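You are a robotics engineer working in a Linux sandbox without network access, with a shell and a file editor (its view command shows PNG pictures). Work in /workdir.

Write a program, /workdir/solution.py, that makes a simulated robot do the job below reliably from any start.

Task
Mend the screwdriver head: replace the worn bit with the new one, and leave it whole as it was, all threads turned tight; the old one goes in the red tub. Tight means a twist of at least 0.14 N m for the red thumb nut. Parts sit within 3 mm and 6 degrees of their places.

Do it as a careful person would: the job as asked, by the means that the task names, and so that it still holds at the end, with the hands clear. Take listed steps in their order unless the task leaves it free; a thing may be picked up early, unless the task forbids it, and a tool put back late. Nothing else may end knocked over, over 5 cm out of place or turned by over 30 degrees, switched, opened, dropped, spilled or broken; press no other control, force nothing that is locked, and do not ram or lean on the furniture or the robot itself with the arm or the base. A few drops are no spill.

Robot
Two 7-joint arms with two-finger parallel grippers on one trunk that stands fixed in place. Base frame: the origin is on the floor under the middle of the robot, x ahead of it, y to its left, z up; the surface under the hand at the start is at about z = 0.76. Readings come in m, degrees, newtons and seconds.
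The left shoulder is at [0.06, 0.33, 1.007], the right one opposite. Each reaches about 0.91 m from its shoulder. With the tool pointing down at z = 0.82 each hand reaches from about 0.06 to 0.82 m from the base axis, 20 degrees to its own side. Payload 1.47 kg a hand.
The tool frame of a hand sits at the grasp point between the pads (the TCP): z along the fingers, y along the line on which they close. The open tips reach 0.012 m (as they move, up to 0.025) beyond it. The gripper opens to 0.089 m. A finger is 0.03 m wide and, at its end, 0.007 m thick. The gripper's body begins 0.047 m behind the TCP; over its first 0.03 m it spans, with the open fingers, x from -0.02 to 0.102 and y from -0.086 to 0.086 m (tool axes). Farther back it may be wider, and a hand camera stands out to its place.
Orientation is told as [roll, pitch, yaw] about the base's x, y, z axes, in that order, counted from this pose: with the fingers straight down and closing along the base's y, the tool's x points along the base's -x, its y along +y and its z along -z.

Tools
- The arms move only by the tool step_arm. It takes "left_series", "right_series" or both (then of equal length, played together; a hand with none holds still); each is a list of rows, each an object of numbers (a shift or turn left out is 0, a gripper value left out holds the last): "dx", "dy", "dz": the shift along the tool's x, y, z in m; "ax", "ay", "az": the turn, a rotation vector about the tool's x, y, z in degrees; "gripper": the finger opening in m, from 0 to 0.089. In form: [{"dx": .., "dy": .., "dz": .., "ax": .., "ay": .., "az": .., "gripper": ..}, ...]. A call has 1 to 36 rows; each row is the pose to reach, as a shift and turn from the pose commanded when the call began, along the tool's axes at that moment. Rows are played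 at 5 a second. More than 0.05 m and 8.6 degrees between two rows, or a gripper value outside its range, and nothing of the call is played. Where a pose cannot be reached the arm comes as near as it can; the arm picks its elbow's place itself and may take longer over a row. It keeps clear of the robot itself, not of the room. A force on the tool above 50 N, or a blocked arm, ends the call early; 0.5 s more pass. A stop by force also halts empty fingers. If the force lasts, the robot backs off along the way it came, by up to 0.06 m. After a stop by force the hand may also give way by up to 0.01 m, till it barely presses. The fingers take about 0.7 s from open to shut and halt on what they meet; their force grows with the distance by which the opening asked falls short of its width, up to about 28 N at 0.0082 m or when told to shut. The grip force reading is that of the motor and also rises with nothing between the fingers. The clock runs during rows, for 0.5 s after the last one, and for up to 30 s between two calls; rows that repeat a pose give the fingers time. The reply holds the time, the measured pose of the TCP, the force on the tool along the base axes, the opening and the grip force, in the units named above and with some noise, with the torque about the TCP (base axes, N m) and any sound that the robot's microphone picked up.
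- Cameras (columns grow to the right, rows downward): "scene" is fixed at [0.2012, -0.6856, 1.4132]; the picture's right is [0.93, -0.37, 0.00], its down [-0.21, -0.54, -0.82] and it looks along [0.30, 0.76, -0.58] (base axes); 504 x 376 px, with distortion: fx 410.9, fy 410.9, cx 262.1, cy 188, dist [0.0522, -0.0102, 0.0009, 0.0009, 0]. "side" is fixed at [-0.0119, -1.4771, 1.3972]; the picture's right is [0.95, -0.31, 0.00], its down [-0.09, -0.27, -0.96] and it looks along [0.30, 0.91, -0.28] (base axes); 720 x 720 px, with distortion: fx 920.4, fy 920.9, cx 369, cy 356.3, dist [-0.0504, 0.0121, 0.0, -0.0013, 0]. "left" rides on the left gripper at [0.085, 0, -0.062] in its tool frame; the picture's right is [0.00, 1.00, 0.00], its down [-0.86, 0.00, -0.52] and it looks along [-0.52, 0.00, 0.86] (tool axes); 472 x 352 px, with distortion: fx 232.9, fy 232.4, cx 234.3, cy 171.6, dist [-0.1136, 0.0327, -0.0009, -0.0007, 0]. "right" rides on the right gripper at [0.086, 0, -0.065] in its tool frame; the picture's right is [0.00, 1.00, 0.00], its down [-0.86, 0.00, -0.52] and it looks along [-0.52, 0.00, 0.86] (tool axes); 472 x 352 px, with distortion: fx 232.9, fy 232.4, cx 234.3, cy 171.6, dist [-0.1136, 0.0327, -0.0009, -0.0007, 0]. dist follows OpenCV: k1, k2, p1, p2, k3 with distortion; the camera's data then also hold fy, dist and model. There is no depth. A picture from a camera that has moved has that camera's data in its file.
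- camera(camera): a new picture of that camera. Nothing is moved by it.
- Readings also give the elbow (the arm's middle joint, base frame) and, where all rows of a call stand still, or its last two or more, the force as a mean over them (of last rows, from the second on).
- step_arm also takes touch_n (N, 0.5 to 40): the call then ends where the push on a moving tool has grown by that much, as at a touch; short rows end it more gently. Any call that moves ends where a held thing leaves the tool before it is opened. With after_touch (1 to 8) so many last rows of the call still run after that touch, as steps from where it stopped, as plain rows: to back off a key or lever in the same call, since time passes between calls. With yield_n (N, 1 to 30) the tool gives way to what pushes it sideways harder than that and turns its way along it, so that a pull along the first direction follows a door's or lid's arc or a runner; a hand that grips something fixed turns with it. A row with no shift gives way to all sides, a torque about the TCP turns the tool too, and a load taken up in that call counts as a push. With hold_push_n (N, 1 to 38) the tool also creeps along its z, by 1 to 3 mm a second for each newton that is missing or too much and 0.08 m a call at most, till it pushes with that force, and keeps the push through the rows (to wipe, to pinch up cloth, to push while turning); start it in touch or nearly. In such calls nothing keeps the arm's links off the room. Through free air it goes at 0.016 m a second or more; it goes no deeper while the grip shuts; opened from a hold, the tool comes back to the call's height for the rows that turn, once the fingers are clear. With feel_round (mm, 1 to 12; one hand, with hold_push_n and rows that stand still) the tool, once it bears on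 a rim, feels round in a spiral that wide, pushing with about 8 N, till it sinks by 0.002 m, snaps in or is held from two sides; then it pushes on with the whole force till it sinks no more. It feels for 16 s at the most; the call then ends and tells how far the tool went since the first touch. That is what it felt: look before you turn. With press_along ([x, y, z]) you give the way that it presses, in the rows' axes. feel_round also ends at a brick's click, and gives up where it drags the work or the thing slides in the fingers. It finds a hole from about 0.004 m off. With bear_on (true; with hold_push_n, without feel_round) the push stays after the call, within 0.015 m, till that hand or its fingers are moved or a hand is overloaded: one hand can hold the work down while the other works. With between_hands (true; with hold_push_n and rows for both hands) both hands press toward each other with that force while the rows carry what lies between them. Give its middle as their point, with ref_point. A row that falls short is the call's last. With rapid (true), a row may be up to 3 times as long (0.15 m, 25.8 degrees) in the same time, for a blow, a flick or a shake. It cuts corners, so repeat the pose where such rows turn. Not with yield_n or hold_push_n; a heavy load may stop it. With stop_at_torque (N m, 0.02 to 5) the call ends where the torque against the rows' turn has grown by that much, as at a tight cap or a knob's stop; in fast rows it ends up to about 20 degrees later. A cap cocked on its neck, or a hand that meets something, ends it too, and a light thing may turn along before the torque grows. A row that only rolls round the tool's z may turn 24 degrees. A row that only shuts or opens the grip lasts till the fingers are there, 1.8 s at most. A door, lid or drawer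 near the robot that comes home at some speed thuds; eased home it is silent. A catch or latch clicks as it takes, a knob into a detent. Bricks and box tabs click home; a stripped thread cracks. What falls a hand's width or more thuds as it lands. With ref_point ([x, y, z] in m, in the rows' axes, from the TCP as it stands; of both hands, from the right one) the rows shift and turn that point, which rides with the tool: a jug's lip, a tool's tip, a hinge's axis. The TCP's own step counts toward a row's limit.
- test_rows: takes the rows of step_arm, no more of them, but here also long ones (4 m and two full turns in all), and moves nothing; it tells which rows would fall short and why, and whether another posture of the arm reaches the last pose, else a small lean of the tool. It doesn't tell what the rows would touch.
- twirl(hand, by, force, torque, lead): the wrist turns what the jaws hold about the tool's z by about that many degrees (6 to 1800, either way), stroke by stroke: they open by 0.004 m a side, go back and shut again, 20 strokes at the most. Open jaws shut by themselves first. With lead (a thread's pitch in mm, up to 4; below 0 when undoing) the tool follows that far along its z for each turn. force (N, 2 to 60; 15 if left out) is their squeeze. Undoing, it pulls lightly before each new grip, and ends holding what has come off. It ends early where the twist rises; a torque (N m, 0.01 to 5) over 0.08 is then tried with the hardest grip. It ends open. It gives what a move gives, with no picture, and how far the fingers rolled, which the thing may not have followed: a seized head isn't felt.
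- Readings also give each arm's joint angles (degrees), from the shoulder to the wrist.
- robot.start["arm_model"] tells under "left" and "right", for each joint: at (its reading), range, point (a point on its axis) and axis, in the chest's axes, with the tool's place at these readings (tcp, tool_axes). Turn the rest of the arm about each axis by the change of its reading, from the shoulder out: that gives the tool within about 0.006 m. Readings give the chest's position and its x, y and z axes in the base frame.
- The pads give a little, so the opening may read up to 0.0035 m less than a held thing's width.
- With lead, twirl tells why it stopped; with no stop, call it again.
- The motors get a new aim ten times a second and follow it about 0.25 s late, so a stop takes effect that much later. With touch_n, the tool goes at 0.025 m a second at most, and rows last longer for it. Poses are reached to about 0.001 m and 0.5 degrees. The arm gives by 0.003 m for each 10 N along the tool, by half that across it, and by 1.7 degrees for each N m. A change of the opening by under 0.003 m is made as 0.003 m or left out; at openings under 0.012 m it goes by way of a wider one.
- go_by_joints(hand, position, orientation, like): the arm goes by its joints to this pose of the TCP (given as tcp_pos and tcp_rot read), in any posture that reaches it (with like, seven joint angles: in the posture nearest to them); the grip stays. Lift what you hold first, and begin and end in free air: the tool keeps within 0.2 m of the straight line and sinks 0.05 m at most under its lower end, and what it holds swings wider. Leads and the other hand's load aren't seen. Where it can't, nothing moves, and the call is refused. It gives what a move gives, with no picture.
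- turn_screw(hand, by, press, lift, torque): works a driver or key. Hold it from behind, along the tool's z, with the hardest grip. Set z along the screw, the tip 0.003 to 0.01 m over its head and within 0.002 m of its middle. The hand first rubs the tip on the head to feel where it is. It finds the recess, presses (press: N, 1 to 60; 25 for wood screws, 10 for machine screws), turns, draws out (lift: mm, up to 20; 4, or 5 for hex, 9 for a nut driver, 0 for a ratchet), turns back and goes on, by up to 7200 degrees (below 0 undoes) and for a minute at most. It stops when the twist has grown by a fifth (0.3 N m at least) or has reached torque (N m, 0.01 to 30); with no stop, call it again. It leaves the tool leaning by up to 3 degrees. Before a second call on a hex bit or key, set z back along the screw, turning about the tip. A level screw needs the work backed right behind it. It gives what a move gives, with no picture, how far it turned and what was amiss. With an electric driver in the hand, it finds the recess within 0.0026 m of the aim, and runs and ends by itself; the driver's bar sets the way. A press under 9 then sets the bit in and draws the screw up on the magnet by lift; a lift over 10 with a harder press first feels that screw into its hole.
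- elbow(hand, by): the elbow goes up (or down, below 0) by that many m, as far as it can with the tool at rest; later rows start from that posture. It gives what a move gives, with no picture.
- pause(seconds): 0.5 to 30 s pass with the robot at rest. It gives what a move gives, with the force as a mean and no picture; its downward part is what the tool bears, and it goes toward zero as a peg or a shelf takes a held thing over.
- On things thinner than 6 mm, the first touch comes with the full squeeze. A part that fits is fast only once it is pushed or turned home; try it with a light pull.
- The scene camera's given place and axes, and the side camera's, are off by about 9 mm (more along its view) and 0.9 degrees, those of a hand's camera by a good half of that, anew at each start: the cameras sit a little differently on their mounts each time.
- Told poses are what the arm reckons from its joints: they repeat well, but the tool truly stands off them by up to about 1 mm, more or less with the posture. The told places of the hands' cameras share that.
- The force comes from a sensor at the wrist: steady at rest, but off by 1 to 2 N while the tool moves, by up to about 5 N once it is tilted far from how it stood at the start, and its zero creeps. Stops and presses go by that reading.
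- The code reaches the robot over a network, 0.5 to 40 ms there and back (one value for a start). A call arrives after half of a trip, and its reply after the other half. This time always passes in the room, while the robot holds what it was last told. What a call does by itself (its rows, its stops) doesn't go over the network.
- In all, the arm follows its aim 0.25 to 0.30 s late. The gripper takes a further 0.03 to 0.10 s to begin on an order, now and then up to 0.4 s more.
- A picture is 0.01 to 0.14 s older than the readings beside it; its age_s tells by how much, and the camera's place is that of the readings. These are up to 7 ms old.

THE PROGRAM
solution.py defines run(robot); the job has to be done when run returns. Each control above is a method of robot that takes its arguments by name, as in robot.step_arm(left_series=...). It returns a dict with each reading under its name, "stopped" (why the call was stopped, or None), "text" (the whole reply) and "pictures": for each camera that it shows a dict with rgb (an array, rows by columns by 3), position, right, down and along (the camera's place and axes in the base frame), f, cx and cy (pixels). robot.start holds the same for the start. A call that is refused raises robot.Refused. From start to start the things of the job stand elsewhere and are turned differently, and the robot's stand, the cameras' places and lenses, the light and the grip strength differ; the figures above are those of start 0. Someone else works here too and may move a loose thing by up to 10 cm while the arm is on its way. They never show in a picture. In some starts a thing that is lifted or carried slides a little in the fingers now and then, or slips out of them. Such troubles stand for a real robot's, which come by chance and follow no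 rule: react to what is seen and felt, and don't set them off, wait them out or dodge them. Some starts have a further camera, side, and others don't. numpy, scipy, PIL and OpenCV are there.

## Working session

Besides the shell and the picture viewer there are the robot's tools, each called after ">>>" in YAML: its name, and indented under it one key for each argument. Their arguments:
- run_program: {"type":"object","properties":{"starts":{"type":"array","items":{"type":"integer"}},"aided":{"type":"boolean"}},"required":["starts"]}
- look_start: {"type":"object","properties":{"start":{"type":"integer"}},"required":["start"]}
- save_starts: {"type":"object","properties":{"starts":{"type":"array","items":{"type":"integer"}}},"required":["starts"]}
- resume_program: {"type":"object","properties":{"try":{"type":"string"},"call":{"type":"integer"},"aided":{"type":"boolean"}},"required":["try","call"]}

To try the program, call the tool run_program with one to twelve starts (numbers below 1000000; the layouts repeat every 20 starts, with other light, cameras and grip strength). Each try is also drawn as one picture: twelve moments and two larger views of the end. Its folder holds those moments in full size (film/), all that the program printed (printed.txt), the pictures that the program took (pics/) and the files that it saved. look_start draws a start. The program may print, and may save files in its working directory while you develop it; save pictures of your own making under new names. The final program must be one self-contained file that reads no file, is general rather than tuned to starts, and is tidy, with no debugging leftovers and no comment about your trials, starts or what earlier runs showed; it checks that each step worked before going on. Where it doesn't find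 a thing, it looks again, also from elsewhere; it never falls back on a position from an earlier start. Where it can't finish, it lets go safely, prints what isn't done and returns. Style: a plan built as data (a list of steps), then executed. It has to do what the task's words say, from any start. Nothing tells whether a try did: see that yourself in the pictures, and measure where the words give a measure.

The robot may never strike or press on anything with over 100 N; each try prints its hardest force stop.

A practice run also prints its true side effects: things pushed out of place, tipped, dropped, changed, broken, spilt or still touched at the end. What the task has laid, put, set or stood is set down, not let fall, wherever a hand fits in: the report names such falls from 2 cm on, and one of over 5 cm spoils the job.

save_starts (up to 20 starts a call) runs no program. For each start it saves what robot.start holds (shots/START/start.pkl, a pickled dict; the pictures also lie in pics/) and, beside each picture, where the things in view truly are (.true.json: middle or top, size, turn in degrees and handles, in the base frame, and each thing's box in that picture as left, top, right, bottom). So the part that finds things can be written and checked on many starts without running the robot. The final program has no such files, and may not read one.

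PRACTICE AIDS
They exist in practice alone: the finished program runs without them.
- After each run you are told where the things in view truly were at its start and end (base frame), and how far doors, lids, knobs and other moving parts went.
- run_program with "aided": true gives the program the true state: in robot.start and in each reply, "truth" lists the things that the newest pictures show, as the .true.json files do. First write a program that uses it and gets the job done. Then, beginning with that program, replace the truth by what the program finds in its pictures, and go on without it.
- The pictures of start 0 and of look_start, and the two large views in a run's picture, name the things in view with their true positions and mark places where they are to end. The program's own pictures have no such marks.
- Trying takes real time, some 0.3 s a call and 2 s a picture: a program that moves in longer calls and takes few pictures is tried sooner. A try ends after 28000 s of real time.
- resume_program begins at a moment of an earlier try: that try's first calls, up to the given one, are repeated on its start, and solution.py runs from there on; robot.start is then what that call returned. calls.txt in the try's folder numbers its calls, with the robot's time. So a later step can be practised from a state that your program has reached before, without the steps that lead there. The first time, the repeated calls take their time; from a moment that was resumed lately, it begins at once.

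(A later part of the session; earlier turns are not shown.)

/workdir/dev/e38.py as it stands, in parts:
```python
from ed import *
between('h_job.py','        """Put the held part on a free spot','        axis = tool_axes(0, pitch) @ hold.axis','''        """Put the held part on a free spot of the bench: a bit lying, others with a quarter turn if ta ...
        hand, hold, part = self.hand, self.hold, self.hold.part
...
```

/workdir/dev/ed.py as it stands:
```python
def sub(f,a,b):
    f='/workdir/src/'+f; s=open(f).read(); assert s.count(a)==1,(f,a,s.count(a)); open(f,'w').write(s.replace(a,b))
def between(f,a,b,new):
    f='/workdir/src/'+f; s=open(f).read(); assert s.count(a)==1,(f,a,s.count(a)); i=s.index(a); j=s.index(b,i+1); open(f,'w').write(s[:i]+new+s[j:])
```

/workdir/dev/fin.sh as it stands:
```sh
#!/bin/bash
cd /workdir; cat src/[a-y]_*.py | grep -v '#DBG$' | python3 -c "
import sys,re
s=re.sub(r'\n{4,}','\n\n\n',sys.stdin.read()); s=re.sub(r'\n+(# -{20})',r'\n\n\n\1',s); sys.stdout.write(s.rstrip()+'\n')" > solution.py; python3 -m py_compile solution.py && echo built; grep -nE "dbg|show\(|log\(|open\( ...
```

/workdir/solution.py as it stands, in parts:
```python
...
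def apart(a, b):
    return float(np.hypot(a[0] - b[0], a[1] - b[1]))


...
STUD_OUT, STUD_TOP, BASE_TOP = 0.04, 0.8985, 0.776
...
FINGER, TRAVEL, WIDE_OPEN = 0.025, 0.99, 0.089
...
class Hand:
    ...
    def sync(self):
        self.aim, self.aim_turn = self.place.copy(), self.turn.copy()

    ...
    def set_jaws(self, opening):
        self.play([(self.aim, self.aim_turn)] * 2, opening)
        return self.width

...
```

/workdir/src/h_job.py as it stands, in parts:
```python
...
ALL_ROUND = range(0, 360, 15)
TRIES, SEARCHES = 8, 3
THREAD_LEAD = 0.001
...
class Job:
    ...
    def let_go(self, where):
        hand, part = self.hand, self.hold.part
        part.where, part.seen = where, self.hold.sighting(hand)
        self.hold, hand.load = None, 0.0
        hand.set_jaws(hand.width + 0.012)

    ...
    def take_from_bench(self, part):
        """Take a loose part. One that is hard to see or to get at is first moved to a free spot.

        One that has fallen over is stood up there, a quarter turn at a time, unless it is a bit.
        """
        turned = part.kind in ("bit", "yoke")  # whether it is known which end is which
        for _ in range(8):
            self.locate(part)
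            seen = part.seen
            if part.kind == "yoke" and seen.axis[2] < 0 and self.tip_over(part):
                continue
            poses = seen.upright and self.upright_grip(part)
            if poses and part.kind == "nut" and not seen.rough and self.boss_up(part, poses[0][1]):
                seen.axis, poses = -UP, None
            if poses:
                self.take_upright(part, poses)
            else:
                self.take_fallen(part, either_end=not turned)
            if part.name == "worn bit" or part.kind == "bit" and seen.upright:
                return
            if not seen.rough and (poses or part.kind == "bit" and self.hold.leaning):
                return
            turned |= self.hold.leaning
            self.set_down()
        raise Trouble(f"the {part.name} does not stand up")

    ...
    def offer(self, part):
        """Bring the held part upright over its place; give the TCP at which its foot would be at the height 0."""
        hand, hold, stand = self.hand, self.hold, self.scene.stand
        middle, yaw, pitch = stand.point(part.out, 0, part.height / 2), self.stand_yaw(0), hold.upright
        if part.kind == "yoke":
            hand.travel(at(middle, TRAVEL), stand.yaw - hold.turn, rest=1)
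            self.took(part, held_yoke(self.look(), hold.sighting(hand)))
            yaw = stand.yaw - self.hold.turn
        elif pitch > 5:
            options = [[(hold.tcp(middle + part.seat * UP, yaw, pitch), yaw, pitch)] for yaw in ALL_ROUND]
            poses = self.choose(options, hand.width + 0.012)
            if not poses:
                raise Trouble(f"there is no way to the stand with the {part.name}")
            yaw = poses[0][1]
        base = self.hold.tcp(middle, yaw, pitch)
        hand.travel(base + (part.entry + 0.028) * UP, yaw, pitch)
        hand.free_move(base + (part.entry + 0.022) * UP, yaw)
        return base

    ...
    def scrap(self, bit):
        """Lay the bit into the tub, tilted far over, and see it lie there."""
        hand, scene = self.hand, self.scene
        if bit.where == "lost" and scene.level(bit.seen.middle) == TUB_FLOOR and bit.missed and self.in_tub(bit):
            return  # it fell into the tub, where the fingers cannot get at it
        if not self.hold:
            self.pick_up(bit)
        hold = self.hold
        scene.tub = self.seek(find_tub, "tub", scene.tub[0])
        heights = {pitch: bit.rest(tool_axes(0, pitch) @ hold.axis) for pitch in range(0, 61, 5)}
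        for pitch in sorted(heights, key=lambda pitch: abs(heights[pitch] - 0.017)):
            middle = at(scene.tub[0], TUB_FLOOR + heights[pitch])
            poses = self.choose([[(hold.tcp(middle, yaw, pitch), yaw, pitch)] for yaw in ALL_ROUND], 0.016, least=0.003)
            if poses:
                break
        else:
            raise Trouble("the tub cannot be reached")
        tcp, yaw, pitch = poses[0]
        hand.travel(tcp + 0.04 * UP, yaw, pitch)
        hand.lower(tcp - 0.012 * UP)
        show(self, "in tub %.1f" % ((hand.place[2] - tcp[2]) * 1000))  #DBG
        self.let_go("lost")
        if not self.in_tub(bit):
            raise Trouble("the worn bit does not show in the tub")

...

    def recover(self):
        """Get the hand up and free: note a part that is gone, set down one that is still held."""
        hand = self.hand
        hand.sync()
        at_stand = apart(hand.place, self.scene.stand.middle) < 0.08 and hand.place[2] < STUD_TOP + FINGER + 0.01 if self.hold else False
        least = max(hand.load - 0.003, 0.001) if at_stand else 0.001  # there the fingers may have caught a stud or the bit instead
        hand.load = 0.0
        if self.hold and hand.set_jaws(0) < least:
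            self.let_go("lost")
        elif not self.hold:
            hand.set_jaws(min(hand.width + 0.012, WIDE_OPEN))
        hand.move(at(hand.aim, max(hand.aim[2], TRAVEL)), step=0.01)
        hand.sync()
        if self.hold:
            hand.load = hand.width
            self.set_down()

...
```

```bash
cd /workdir/dev; cat > e39.py <<'E'
from ed import *
between('h_job.py','    def recover(self):','            self.let_go("lost")\n        elif not self.hold','''    def still_held(self):
        """Shut the fingers and tell whether they have the part; at the stand they may have caught a stud or the bit instead."""
        hand, least = self.hand, 0.001
        if apart(hand.place, self.scene.stand.middle) < 0.08 and hand.place[2] < STUD_TOP + FINGER + 0.01:
            least = max(hand.load - 0.003, least)
        hand.load = 0.0
        return hand.set_jaws(0) > least

    def recover(self):
        """Get the hand up and free: note a part that is gone, set down one that is still held."""
        hand = self.hand
        hand.sync()
        if self.hold and not self.still_held():
''')
sub('h_job.py','''            if part.name == "worn bit" or part.kind == "bit" and seen.upright:
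                return
            if not seen.rough and (poses''','''            if part.name == "worn bit" or not seen.rough and (poses''')
sub('h_job.py','elif pitch > 5:','elif abs(pitch) > 5:')
sub('h_job.py','TRIES, SEARCHES = 8, 3','TRIES, SEARCHES = 12, 3')
E
python3 e39.py; ./fin.sh; awk 'length>140' ../solution.py
```

```text
built
1673 solution.py
1
            return [option(yaw, pitch, shift - 0.00015 * pitch, offset) for yaw in yaws for pitch in (-20, 0, 25, 45) for shift in set(shifts)]
```

>>> run_program:
  starts: [53,56,64,65,66,67,68,69,70,71,72,73]

```text
start 53: the program ran to its end; ended at 982 s after 587 calls; force stops 0; side effects: none; picture: runs/035_start53/film.png
truly, at the start (base frame, m): service stand middle [0.42, -0.146, 0.83], turned -126.0 degrees; new bit middle [0.481, -0.439, 0.8], turned -87.0 degrees; brass barrel middle [0.42, -0.146, 0.848], turned -126.0 degrees; nose yoke middle [0.414, -0.141, 0.897], turned -126.0 degrees; red thumb nut middle [0.444, -0.114, 0.891], turned -126.0 degrees; red thumb nut middle [0.397, -0.178, 0.891], turned -126.0 degrees; head scrap top [0.441, 0.116, 0.764], turned -85.0 degrees; red tub middle [0.441, 0.116, 0.777], turned -85.0 degrees; module holder middle [0.634, 0.248, 0.775], turned -91.0 degrees
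truly, at the end (base frame, m): service stand middle [0.42, -0.146, 0.83], turned -126.0 degrees; new bit middle [0.42, -0.146, 0.859], turned -168.0 degrees; brass barrel middle [0.42, -0.146, 0.848], turned 150.0 degrees; nose yoke middle [0.414, -0.141, 0.897], turned -126.0 degrees; red thumb nut middle [0.444, -0.113, 0.891], turned 131.0 degrees; red thumb nut middle [0.397, -0.178, 0.891], turned 99.0 degrees; worn bit middle [0.441, 0.113, 0.767], turned 1.0 degrees; head scrap top [0.441, 0.116, 0.764], turned -85.0 degrees; tape strip middle [0.619, -0.325, 0.76], turned -94.0 degrees; green bit stand middle [0.481, -0.439, 0.769], turned -87.0 degrees; red tub middle [0.441, 0.116, 0.777], turned -85.0 degrees; round sticker middle [0.67, -0.264, 0.76], turned -24.0 degrees
truly, parts that move: separator door turns from 0 (shut) to 110 (open) degrees: 0 at the start, 0 to 0 on the way, 0 at the end; vibration dial turns from -110 (shut) to 110 (open) degrees: -0 at the start, -0 to -0 on the way, -0 at the end; screwdriver trigger turns from 0 (shut) to 3 (open) degrees: -0 at the start, -0 to -0 on the way, -0 at the end; feeder power switch turns from -24 (shut) to 24 (open) degrees: 24 at the start, 24 to 24 on the way, 24 at the end; screwdriver direction switch slides from -4 (shut) to 4 (open) mm: -4 at the start, -4 to -4 on the way, -4 at the end
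The head is whole again with the new bit, and the worn bit lies in the tub.

start 56: the program ran to its end; ended at 1608 s after 1021 calls; force stops 0; side effects: none; picture: runs/035_start56/film.png
truly, at the start (base frame, m): service stand middle [0.569, -0.162, 0.83], turned -126.0 degrees; new bit middle [0.546, -0.334, 0.8], turned -105.0 degrees; brass barrel middle [0.569, -0.162, 0.848], turned -126.0 degrees; nose yoke middle [0.562, -0.157, 0.897], turned -126.0 degrees; red thumb nut middle [0.592, -0.129, 0.891], turned -126.0 degrees; red thumb nut middle [0.546, -0.194, 0.891], turned -126.0 degrees; head scrap top [0.548, 0.183, 0.764], turned -85.0 degrees; red tub middle [0.548, 0.183, 0.777], turned -85.0 degrees
truly, at the end (base frame, m): service stand middle [0.569, -0.162, 0.83], turned -126.0 degrees; new bit middle [0.569, -0.162, 0.859], turned -103.0 degrees; brass barrel middle [0.569, -0.162, 0.848], turned 143.0 degrees; nose yoke middle [0.562, -0.157, 0.897], turned -125.0 degrees; red thumb nut middle [0.592, -0.129, 0.891], turned 130.0 degrees; red thumb nut middle [0.545, -0.194, 0.891], turned -91.0 degrees; head scrap top [0.548, 0.183, 0.764], turned -85.0 degrees; green bit stand middle [0.546, -0.334, 0.769], turned -105.0 degrees
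truly, parts that move: screwdriver direction switch slides from -4 (shut) to 4 (open) mm: -4 at the start, -4 to -4 on the way, -4 at the end; screwdriver trigger turns from 0 (shut) to 3 (open) degrees: -0 at the start, -0 to -0 on the way, -0 at the end; separator door turns from 0 (shut) to 110 (open) degrees: 0 at the start, 0 to 0 on the way, 0 at the end; tester power switch turns from -24 (shut) to 24 (open) degrees: -24 at the start, -24 to -24 on the way, -24 at the end; test button slides from 0 (shut) to 2 (open) mm: -0 at the start, -0 to -0 on the way, -0 at the end
fit new bit: the part slipped in the fingers
fit new bit: the new bit does not go on
fit collar: the fingers did not close on the collar
fit collar: the collar is not in its place
The head is whole again with the new bit, and the worn bit lies in the tub.

start 64: the program ran to its end; ended at 1052 s after 636 calls; force stops 0; side effects: none; picture: runs/035_start64/film.png
truly, at the start (base frame, m): service stand middle [0.539, -0.172, 0.83], turned -138.0 degrees; new bit middle [0.579, -0.359, 0.8], turned -115.0 degrees; brass barrel middle [0.539, -0.172, 0.848], turned -138.0 degrees; nose yoke middle [0.534, -0.166, 0.897], turned -138.0 degrees; red thumb nut middle [0.569, -0.145, 0.891], turned -138.0 degrees; red thumb nut middle [0.51, -0.199, 0.891], turned -138.0 degrees; head scrap top [0.483, 0.231, 0.764], turned -53.0 degrees; red tub middle [0.483, 0.231, 0.777], turned -53.0 degrees
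truly, at the end (base frame, m): service stand middle [0.539, -0.172, 0.83], turned -138.0 degrees; new bit middle [0.539, -0.172, 0.859], turned 140.0 degrees; brass barrel middle [0.54, -0.171, 0.848], turned 131.0 degrees; nose yoke middle [0.535, -0.166, 0.897], turned -138.0 degrees; red thumb nut middle [0.569, -0.145, 0.891], turned -157.0 degrees; red thumb nut middle [0.51, -0.199, 0.891], turned 179.0 degrees; head scrap top [0.483, 0.231, 0.764], turned -53.0 degrees; green bit stand middle [0.579, -0.359, 0.769], turned -115.0 degrees; tape strip middle [0.689, -0.232, 0.76], turned -90.0 degrees; screwdriver head leaflet middle [0.814, -0.076, 0.893], turned -88.0 degrees
truly, parts that move: screwdriver trigger turns from 0 (shut) to 3 (open) degrees: -0 at the start, -0 to -0 on the way, -0 at the end; separator door turns from 0 (shut) to 110 (open) degrees: 0 at the start, 0 to 0 on the way, 0 at the end; screwdriver direction switch slides from -4 (shut) to 4 (open) mm: -4 at the start, -4 to -4 on the way, -4 at the end; tester power switch turns from -24 (shut) to 24 (open) degrees: -24 at the start, -24 to -24 on the way, -24 at the end; test button slides from 0 (shut) to 2 (open) mm: -0 at the start, -0 to -0 on the way, -0 at the end
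screw_on first nut: the first nut is not where it was seen
The head is whole again with the new bit, and the worn bit lies in the tub.

start 65: the program ran to its end; ended at 1005 s after 591 calls; force stops 0; side effects: none; picture: runs/035_start65/film.png
truly, at the start (base frame, m): service stand middle [0.595, -0.089, 0.83], turned -59.0 degrees; new bit middle [0.597, -0.378, 0.8], turned -120.0 degrees; brass barrel middle [0.595, -0.089, 0.848], turned -59.0 degrees; nose yoke middle [0.588, -0.093, 0.897], turned -59.0 degrees; red thumb nut middle [0.574, -0.055, 0.891], turned -59.0 degrees; red thumb nut middle [0.616, -0.123, 0.891], turned -59.0 degrees; head scrap top [0.472, 0.174, 0.764], turned -96.0 degrees; red tub middle [0.472, 0.174, 0.777], turned -96.0 degrees
truly, at the end (base frame, m): service stand middle [0.595, -0.089, 0.83], turned -59.0 degrees; new bit middle [0.595, -0.089, 0.859], turned 47.0 degrees; brass barrel middle [0.596, -0.088, 0.848], turned -161.0 degrees; nose yoke middle [0.589, -0.093, 0.897], turned -59.0 degrees; red thumb nut middle [0.575, -0.055, 0.891], turned 60.0 degrees; red thumb nut middle [0.616, -0.123, 0.891], turned -179.0 degrees; worn bit middle [0.471, 0.17, 0.767], turned -19.0 degrees; head scrap top [0.472, 0.174, 0.764], turned -96.0 degrees; green bit stand middle [0.597, -0.378, 0.769], turned -120.0 degrees
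truly, parts that move: screwdriver trigger turns from 0 (shut) to 3 (open) degrees: -0 at the start, -0 to -0 on the way, -0 at the end; screwdriver direction switch slides from -4 (shut) to 4 (open) mm: -4 at the start, -4 to -4 on the way, -4 at the end; separator door turns from 0 (shut) to 110 (open) degrees: 0 at the start, 0 to 0 on the way, 0 at the end; tester power switch turns from -24 (shut) to 24 (open) degrees: -24 at the start, -24 to -24 on the way, -24 at the end; test button slides from 0 (shut) to 2 (open) mm: -0 at the start, -0 to -0 on the way, -0 at the end
The head is whole again with the new bit, and the worn bit lies in the tub.

start 66: the program ran to its end; ended at 984 s after 590 calls; force stops 0; side effects: none; picture: runs/035_start66/film.png
truly, at the start (base frame, m): service stand middle [0.579, -0.038, 0.83], turned -109.0 degrees; new bit middle [0.575, -0.322, 0.8], turned -61.0 degrees; brass barrel middle [0.579, -0.038, 0.848], turned -109.0 degrees; nose yoke middle [0.571, -0.035, 0.897], turned -109.0 degrees; red thumb nut middle [0.592, 0.0, 0.891], turned -109.0 degrees; red thumb nut middle [0.566, -0.076, 0.891], turned -109.0 degrees; head scrap top [0.557, 0.138, 0.764], turned -85.0 degrees; red tub middle [0.557, 0.138, 0.777], turned -85.0 degrees
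truly, at the end (base frame, m): service stand middle [0.579, -0.038, 0.83], turned -109.0 degrees; new bit middle [0.579, -0.038, 0.859], turned -141.0 degrees; brass barrel middle [0.579, -0.038, 0.848], turned 160.0 degrees; nose yoke middle [0.571, -0.035, 0.897], turned -109.0 degrees; red thumb nut middle [0.592, 0.0, 0.891], turned 143.0 degrees; red thumb nut middle [0.566, -0.076, 0.891], turned -59.0 degrees; head scrap top [0.557, 0.138, 0.764], turned -85.0 degrees; green bit stand middle [0.575, -0.322, 0.769], turned -61.0 degrees
truly, parts that move: vibration dial turns from -110 (shut) to 110 (open) degrees: -0 at the start, -0 to -0 on the way, -0 at the end; screwdriver trigger turns from 0 (shut) to 3 (open) degrees: -0 at the start, -0 to -0 on the way, -0 at the end; screwdriver direction switch slides from -4 (shut) to 4 (open) mm: -4 at the start, -4 to -4 on the way, -4 at the end; separator door turns from 0 (shut) to 110 (open) degrees: 0 at the start, 0 to 0 on the way, 0 at the end; feeder power switch turns from -24 (shut) to 24 (open) degrees: 24 at the start, 24 to 24 on the way, 24 at the end; counter reset button slides from 0 (shut) to 2 (open) mm: -0 at the start, -0 to -0 on the way, -0 at the end
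The head is whole again with the new bit, and the worn bit lies in the tub.

start 67: the program ran to its end; ended at 7728 s after 6023 calls; force stops 0; side effects: none; picture: runs/035_start67/film.png
truly, at the start (base frame, m): service stand middle [0.388, -0.143, 0.83], turned -94.0 degrees; new bit middle [0.534, -0.327, 0.8], turned -59.0 degrees; brass barrel middle [0.388, -0.143, 0.848], turned -94.0 degrees; nose yoke middle [0.38, -0.142, 0.897], turned -94.0 degrees; red thumb nut middle [0.391, -0.103, 0.891], turned -94.0 degrees; red thumb nut middle [0.385, -0.183, 0.891], turned -94.0 degrees; head scrap top [0.417, 0.201, 0.764], turned -86.0 degrees; green bit stand middle [0.534, -0.327, 0.769], turned -59.0 degrees; red tub middle [0.417, 0.201, 0.777], turned -86.0 degrees; tape strip middle [0.657, -0.227, 0.76], turned -86.0 degrees
truly, at the end (base frame, m): service stand middle [0.388, -0.143, 0.83], turned -94.0 degrees; new bit middle [0.388, -0.143, 0.859], turned -2.0 degrees; return spring middle [0.355, -0.34, 0.769], turned -121.0 degrees; brass barrel middle [0.328, 0.077, 0.785], turned -63.0 degrees; nose yoke middle [0.467, -0.482, 0.784], turned -171.0 degrees; black collar middle [0.325, 0.002, 0.771], turned 146.0 degrees; red thumb nut middle [0.424, -0.379, 0.766], turned -131.0 degrees; red thumb nut middle [0.417, -0.3, 0.766], turned -109.0 degrees; worn bit middle [0.418, 0.2, 0.767], turned 1.0 degrees; head scrap top [0.417, 0.201, 0.764], turned -86.0 degrees; red tub middle [0.417, 0.201, 0.777], turned -86.0 degrees
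truly, parts that move: separator door turns from 0 (shut) to 110 (open) degrees: 0 at the start, 0 to 0 on the way, 0 at the end; vibration dial turns from -110 (shut) to 110 (open) degrees: -0 at the start, -0 to -0 on the way, -0 at the end; screwdriver trigger turns from 0 (shut) to 3 (open) degrees: -0 at the start, -0 to -0 on the way, -0 at the end; screwdriver direction switch slides from -4 (shut) to 4 (open) mm: -4 at the start, -4 to -4 on the way, -4 at the end; feeder power switch turns from -24 (shut) to 24 (open) degrees: 24 at the start, 24 to 24 on the way, 24 at the end; test button slides from 0 (shut) to 2 (open) mm: -0 at the start, -0 to -0 on the way, -0 at the end
fit collar: the collar does not stand up
fit collar: the collar does not stand up
fit collar: the collar does not stand up
fit collar: the collar does not stand up
fit collar: the collar does not stand up
fit collar: the collar does not stand up
fit collar: the collar does not stand up
fit collar: the collar does not stand up
fit collar: the collar does not stand up
fit collar: the collar does not stand up
fit collar: the collar does not stand up
fit collar: the collar does not stand up
Not done: fit collar, fit spring, fit barrel, fit yoke, screw_on second nut, screw_on first nut, withdraw

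start 68: the program ran to its end; ended at 994 s after 584 calls; force stops 0; side effects: none; picture: runs/035_start68/film.png
truly, at the start (base frame, m): service stand middle [0.422, -0.099, 0.83], turned -46.0 degrees; new bit middle [0.435, -0.45, 0.8], turned -73.0 degrees; brass barrel middle [0.422, -0.099, 0.848], turned -46.0 degrees; nose yoke middle [0.416, -0.105, 0.897], turned -46.0 degrees; red thumb nut middle [0.394, -0.071, 0.891], turned -46.0 degrees; red thumb nut middle [0.45, -0.128, 0.891], turned -46.0 degrees; head scrap top [0.464, 0.128, 0.764], turned -91.0 degrees; red tub middle [0.464, 0.128, 0.777], turned -91.0 degrees; module holder middle [0.569, 0.227, 0.775], turned -89.0 degrees
truly, at the end (base frame, m): service stand middle [0.422, -0.099, 0.83], turned -46.0 degrees; new bit middle [0.422, -0.099, 0.859], turned 108.0 degrees; brass barrel middle [0.422, -0.099, 0.848], turned -138.0 degrees; nose yoke middle [0.416, -0.105, 0.897], turned -46.0 degrees; red thumb nut middle [0.394, -0.071, 0.891], turned 76.0 degrees; red thumb nut middle [0.45, -0.128, 0.891], turned 126.0 degrees; worn bit middle [0.467, 0.123, 0.767], turned -2.0 degrees; head scrap top [0.464, 0.128, 0.764], turned -91.0 degrees; screwdriver head leaflet middle [0.759, -0.208, 0.893], turned -95.0 degrees; round sticker middle [0.617, -0.284, 0.76], turned -22.0 degrees; red tub middle [0.464, 0.128, 0.777], turned -91.0 degrees; tape strip middle [0.568, -0.346, 0.76], turned -93.0 degrees
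truly, parts that move: tester power switch turns from -24 (shut) to 24 (open) degrees: -24 at the start, -24 to -24 on the way, -24 at the end; test button slides from 0 (shut) to 2 (open) mm: -0 at the start, -0 to -0 on the way, -0 at the end; screwdriver trigger turns from 0 (shut) to 3 (open) degrees: -0 at the start, -0 to -0 on the way, -0 at the end; screwdriver direction switch slides from -4 (shut) to 4 (open) mm: -4 at the start, -4 to -4 on the way, -4 at the end
The head is whole again with the new bit, and the worn bit lies in the tub.

start 69: the program ran to its end; ended at 1189 s after 753 calls; force stops 0; side effects: none; picture: runs/035_start69/film.png
truly, at the start (base frame, m): service stand middle [0.512, -0.153, 0.83], turned -83.0 degrees; new bit middle [0.635, -0.27, 0.8], turned -87.0 degrees; brass barrel middle [0.512, -0.153, 0.848], turned -83.0 degrees; nose yoke middle [0.503, -0.154, 0.897], turned -83.0 degrees; red thumb nut middle [0.507, -0.114, 0.891], turned -83.0 degrees; red thumb nut middle [0.516, -0.193, 0.891], turned -83.0 degrees; head scrap top [0.503, 0.235, 0.764], turned -108.0 degrees; red tub middle [0.503, 0.235, 0.777], turned -108.0 degrees
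truly, at the end (base frame, m): service stand middle [0.512, -0.153, 0.83], turned -83.0 degrees; new bit middle [0.512, -0.154, 0.859], turned -140.0 degrees; brass barrel middle [0.512, -0.154, 0.848], turned -156.0 degrees; nose yoke middle [0.504, -0.154, 0.897], turned -83.0 degrees; red thumb nut middle [0.507, -0.114, 0.891], turned 24.0 degrees; red thumb nut middle [0.516, -0.193, 0.891], turned 26.0 degrees; head scrap top [0.503, 0.235, 0.764], turned -108.0 degrees; green bit stand middle [0.635, -0.27, 0.769], turned -87.0 degrees
truly, parts that move: screwdriver direction switch slides from -4 (shut) to 4 (open) mm: -4 at the start, -4 to -4 on the way, -4 at the end; screwdriver trigger turns from 0 (shut) to 3 (open) degrees: -0 at the start, -0 to -0 on the way, -0 at the end; vibration dial turns from -110 (shut) to 110 (open) degrees: -0 at the start, -0 to -0 on the way, -0 at the end; separator door turns from 0 (shut) to 110 (open) degrees: 0 at the start, 0 to 0 on the way, 0 at the end; feeder power switch turns from -24 (shut) to 24 (open) degrees: 24 at the start, 24 to 24 on the way, 24 at the end
take_off barrel: the part slipped in the fingers
take_off collar: the part slipped in the fingers
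fit collar: the part slipped in the fingers
The head is whole again with the new bit, and the worn bit lies in the tub.

start 70: the program ran to its end; ended at 980 s after 612 calls; force stops 0; side effects: none; picture: runs/035_start70/film.png
truly, at the start (base frame, m): service stand middle [0.478, -0.117, 0.83], turned -173.0 degrees; new bit middle [0.494, -0.348, 0.8], turned -74.0 degrees; brass barrel middle [0.478, -0.117, 0.848], turned -173.0 degrees; nose yoke middle [0.477, -0.108, 0.897], turned -173.0 degrees; red thumb nut middle [0.517, -0.112, 0.891], turned -173.0 degrees; red thumb nut middle [0.438, -0.121, 0.891], turned -173.0 degrees; head scrap top [0.618, 0.172, 0.764], turned -107.0 degrees; green bit stand middle [0.494, -0.348, 0.769], turned -74.0 degrees; tape strip middle [0.683, -0.265, 0.76], turned -97.0 degrees; red tub middle [0.618, 0.172, 0.777], turned -107.0 degrees
truly, at the end (base frame, m): service stand middle [0.476, -0.118, 0.83], turned -173.0 degrees; new bit middle [0.476, -0.117, 0.859], turned 142.0 degrees; brass barrel middle [0.477, -0.117, 0.848], turned 98.0 degrees; nose yoke middle [0.475, -0.109, 0.897], turned -173.0 degrees; red thumb nut middle [0.516, -0.113, 0.891], turned 19.0 degrees; red thumb nut middle [0.436, -0.122, 0.891], turned -5.0 degrees; worn bit middle [0.617, 0.169, 0.767], turned -14.0 degrees; head scrap top [0.618, 0.172, 0.764], turned -107.0 degrees; green bit stand middle [0.494, -0.348, 0.769], turned -74.0 degrees; tape strip middle [0.683, -0.265, 0.76], turned -97.0 degrees
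truly, parts that move: vibration dial turns from -110 (shut) to 110 (open) degrees: -0 at the start, -0 to -0 on the way, -0 at the end; separator door turns from 0 (shut) to 110 (open) degrees: 0 at the start, 0 to 0 on the way, 0 at the end; screwdriver trigger turns from 0 (shut) to 3 (open) degrees: -0 at the start, -0 to -0 on the way, -0 at the end; screwdriver direction switch slides from -4 (shut) to 4 (open) mm: -4 at the start, -4 to -4 on the way, -4 at the end; tester power switch turns from -24 (shut) to 24 (open) degrees: -24 at the start, -24 to -24 on the way, -24 at the end; test button slides from 0 (shut) to 2 (open) mm: -0 at the start, -0 to -0 on the way, -0 at the end
The head is whole again with the new bit, and the worn bit lies in the tub.

start 71: the program ran to its end; ended at 1101 s after 724 calls; force stops 0; side effects: none; picture: runs/035_start71/film.png
truly, at the start (base frame, m): service stand middle [0.462, -0.213, 0.83], turned -106.0 degrees; new bit middle [0.447, -0.358, 0.8], turned -85.0 degrees; brass barrel middle [0.462, -0.213, 0.848], turned -106.0 degrees; nose yoke middle [0.454, -0.211, 0.897], turned -106.0 degrees; red thumb nut middle [0.473, -0.175, 0.891], turned -106.0 degrees; red thumb nut middle [0.451, -0.251, 0.891], turned -106.0 degrees; head scrap top [0.446, 0.176, 0.764], turned -94.0 degrees; green bit stand middle [0.447, -0.358, 0.769], turned -85.0 degrees; separator door middle [0.704, -0.619, 0.974], turned to 0.0 degrees (shut 0.0, open 110.0); vibration dial middle [0.698, -0.687, 1.068], turned to -0.0 degrees (shut -110.0, open 110.0); screwdriver trigger middle [0.529, -0.648, 0.803], turned to -0.0 degrees (shut 0.0, open 3.0); clear screw tube middle [0.59, -0.641,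 0.823]; auto-feed screwdriver middle [0.568, -0.595, 0.782], turned -138.0 degrees; screwdriver direction switch middle [0.48, -0.685, 0.8], slid to -0.004 (shut -0.004, open 0.004); tape strip middle [0.612, -0.267, 0.76], turned -89.0 degrees; red tub middle [0.446, 0.176, 0.777], turned -94.0 degrees
truly, at the end (base frame, m): service stand middle [0.459, -0.214, 0.83], turned -106.0 degrees; new bit middle [0.458, -0.214, 0.859], turned -56.0 degrees; brass barrel middle [0.459, -0.214, 0.848], turned 173.0 degrees; nose yoke middle [0.451, -0.212, 0.897], turned -107.0 degrees; red thumb nut middle [0.47, -0.176, 0.891], turned -105.0 degrees; red thumb nut middle [0.447, -0.252, 0.891], turned 67.0 degrees; worn bit middle [0.445, 0.172, 0.767], turned 0.0 degrees; head scrap top [0.446, 0.176, 0.764], turned -94.0 degrees; green bit stand middle [0.446, -0.358, 0.769], turned -85.0 degrees; tape strip middle [0.612, -0.267, 0.76], turned -89.0 degrees; round sticker middle [0.657, -0.201, 0.76], turned -18.0 degrees; screwdriver head leaflet middle [0.788, -0.108, 0.893], turned -94.0 degrees
truly, parts that move: separator door turns from 0 (shut) to 110 (open) degrees: 0 at the start, 0 to 0 on the way, 0 at the end; vibration dial turns from -110 (shut) to 110 (open) degrees: -0 at the start, -0 to -0 on the way, -0 at the end; screwdriver trigger turns from 0 (shut) to 3 (open) degrees: -0 at the start, -0 to -0 on the way, -0 at the end; screwdriver direction switch slides from -4 (shut) to 4 (open) mm: -4 at the start, -4 to -4 on the way, -4 at the end; tester power switch turns from -24 (shut) to 24 (open) degrees: -24 at the start, -24 to -24 on the way, -24 at the end; test button slides from 0 (shut) to 2 (open) mm: -0 at the start, -0 to -0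 on the way, -0 at the end
fit collar: a move was stopped: stopped in row 2 (right hand): the held thing left the tool; the commanded pose is now the measured one
screw_on second nut: the second nut is not where it was seen
The head is whole again with the new bit, and the worn bit lies in the tub.

start 72: the program ran to its end; ended at 1071 s after 644 calls; force stops 0; side effects: none; picture: runs/035_start72/film.png
truly, at the start (base frame, m): service stand middle [0.615, 0.001, 0.83], turned -76.0 degrees; new bit middle [0.614, -0.249, 0.8], turned -52.0 degrees; brass barrel middle [0.615, 0.001, 0.848], turned -76.0 degrees; nose yoke middle [0.607, -0.001, 0.897], turned -76.0 degrees; red thumb nut middle [0.606, 0.039, 0.891], turned -76.0 degrees; red thumb nut middle [0.625, -0.038, 0.891], turned -76.0 degrees; head scrap top [0.498, 0.32, 0.764], turned -70.0 degrees; red tub middle [0.498, 0.32, 0.777], turned -70.0 degrees
truly, at the end (base frame, m): service stand middle [0.615, 0.001, 0.83], turned -76.0 degrees; new bit middle [0.615, 0.001, 0.859], turned -96.0 degrees; brass barrel middle [0.615, 0.001, 0.848], turned -150.0 degrees; nose yoke middle [0.608, -0.001, 0.897], turned -76.0 degrees; red thumb nut middle [0.606, 0.039, 0.891], turned -163.0 degrees; red thumb nut middle [0.625, -0.038, 0.891], turned -162.0 degrees; worn bit middle [0.499, 0.317, 0.767], turned -3.0 degrees; head scrap top [0.498, 0.32, 0.764], turned -70.0 degrees; screwdriver head leaflet middle [0.857, 0.046, 0.893], turned -78.0 degrees; tape strip middle [0.708, -0.121, 0.76], turned -85.0 degrees; round sticker middle [0.747, -0.052, 0.76], turned -14.0 degrees; green bit stand middle [0.614, -0.249, 0.769], turned -52.0 degrees; torn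 foam tray middle [0.818, -0.265, 0.767], turned -88.0 degrees
truly, parts that move: screwdriver trigger turns from 0 (shut) to 3 (open) degrees: -0 at the start, -0 to -0 on the way, -0 at the end; separator door turns from 0 (shut) to 110 (open) degrees: 0 at the start, 0 to 0 on the way, 0 at the end; screwdriver direction switch slides from -4 (shut) to 4 (open) mm: -4 at the start, -4 to -4 on the way, -4 at the end; vibration dial turns from -110 (shut) to 110 (open) degrees: -0 at the start, -0 to -0 on the way, -0 at the end; feeder power switch turns from -24 (shut) to 24 (open) degrees: 24 at the start, 24 to 24 on the way, 24 at the end; test button slides from 0 (shut) to 2 (open) mm: -0 at the start, -0 to -0 on the way, -0 at the end
The head is whole again with the new bit, and the worn bit lies in the tub.

start 73: the program ran to its end; ended at 1056 s after 664 calls; force stops 0; side effects: none; picture: runs/035_start73/film.png
truly, at the start (base frame, m): service stand middle [0.42, -0.146, 0.83], turned -126.0 degrees; new bit middle [0.481, -0.439, 0.8], turned -87.0 degrees; brass barrel middle [0.42, -0.146, 0.848], turned -126.0 degrees; nose yoke middle [0.414, -0.141, 0.897], turned -126.0 degrees; red thumb nut middle [0.444, -0.114, 0.891], turned -126.0 degrees; red thumb nut middle [0.397, -0.178, 0.891], turned -126.0 degrees; head scrap top [0.441, 0.116, 0.764], turned -85.0 degrees; red tub middle [0.441, 0.116, 0.777], turned -85.0 degrees; module holder middle [0.634, 0.248, 0.775], turned -91.0 degrees
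truly, at the end (base frame, m): service stand middle [0.419, -0.147, 0.83], turned -126.0 degrees; new bit middle [0.419, -0.147, 0.859], turned -167.0 degrees; brass barrel middle [0.42, -0.147, 0.848], turned 149.0 degrees; nose yoke middle [0.413, -0.142, 0.897], turned -126.0 degrees; red thumb nut middle [0.442, -0.114, 0.891], turned -169.0 degrees; red thumb nut middle [0.396, -0.179, 0.891], turned 120.0 degrees; worn bit middle [0.442, 0.118, 0.767], turned 1.0 degrees; head scrap top [0.441, 0.116, 0.764], turned -85.0 degrees; tape strip middle [0.619, -0.325, 0.76], turned -94.0 degrees; green bit stand middle [0.481, -0.439, 0.769], turned -87.0 degrees; red tub middle [0.441, 0.116, 0.777], turned -85.0 degrees; round sticker middle [0.67, -0.264, 0.76], turned -24.0 degrees
truly, parts that move: separator door turns from 0 (shut) to 110 (open) degrees: 0 at the start, 0 to 0 on the way, 0 at the end; vibration dial turns from -110 (shut) to 110 (open) degrees: -0 at the start, -0 to -0 on the way, -0 at the end; screwdriver trigger turns from 0 (shut) to 3 (open) degrees: -0 at the start, -0 to -0 on the way, -0 at the end; screwdriver direction switch slides from -4 (shut) to 4 (open) mm: -4 at the start, -4 to -4 on the way, -4 at the end; test button slides from 0 (shut) to 2 (open) mm: -0 at the start, -0 to -0 on the way, -0 at the end; tester power switch turns from -24 (shut) to 24 (open) degrees: -24 at the start, -24 to -24 on the way, -24 at the end
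screw_on first nut: the first nut is not where it was seen
The head is whole again with the new bit, and the worn bit lies in the tub.
```

```bash
cd /workdir; cp solution.py dev/sol_035.py; ls; ls src dev runs | head -120; wc -l src/*.py solution.py
```

```text
__pycache__
all_scene.png
dev
lay.py
m.png
m2.png
m3.png
pics
runs
shots
solution.py
src
start0
dev:
_all.py
base.py
base2.py
drop.py
drop2.py
e1.py
e10.py
e2.py
e3.py
e30.py
e31.py
e32.py
e33.py
e34.py
e35.py
e36.py
e37.py
e38.py
e39.py
e4.py
e5.py
e6.py
e7.py
e8.py
e9.py
ed.py
ev.sh
fin.sh
flip.py
h_job_v1.py
ld.py
lg.sh
lib.py
mk.sh
mont.py
ortho.py
sl.sh
slides.py
sol_014.py
sol_019.py
sol_021.py
sol_023.py
sol_027.py
sol_034.py
sol_035.py
t1.py
t10.py
t11.py
t12.py
t13.py
t14.py
t15.py
t16.py
t17.py
t18.py
t19.py
t2.py
t20.py
t21.py
t22.py
t23.py
t24.py
t25.py
t26.py
t27.py
t28.py
t29.py
t3.py
t30.py
t31.py
t32.py
t33.py
t34.py
t35.py
t4.py
t5.py
t6.py
t7.py
t8.py
t9.py
x1.py
yk.py

runs:
002_start2
003_start2
004_start2
005_start2
006_start2
007_start2
008_start2
009_start2
010_start2
011_start1
011_start12
011_start17
011_start18
011_start19
011_start6
012_start0
012_start3
012_start4
012_start5
012_start7
012_start8
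013_start4
013_start7
014_start0
014_start3
014_start4
014_start5
015_start5
016_start5
017_start5
018_start5
019_start1
019_start10
019_start11
019_start12
    54 src/a_head.py
   168 src/b_pic.py
   100 src/c_stand.py
    89 src/d_bench.py
   258 src/e_parts.py
   184 src/f_hand.py
   103 src/g_scene.py
   743 src/h_job.py
    35 src/z_dbg.py
  1673 solution.py
  3407 total
```

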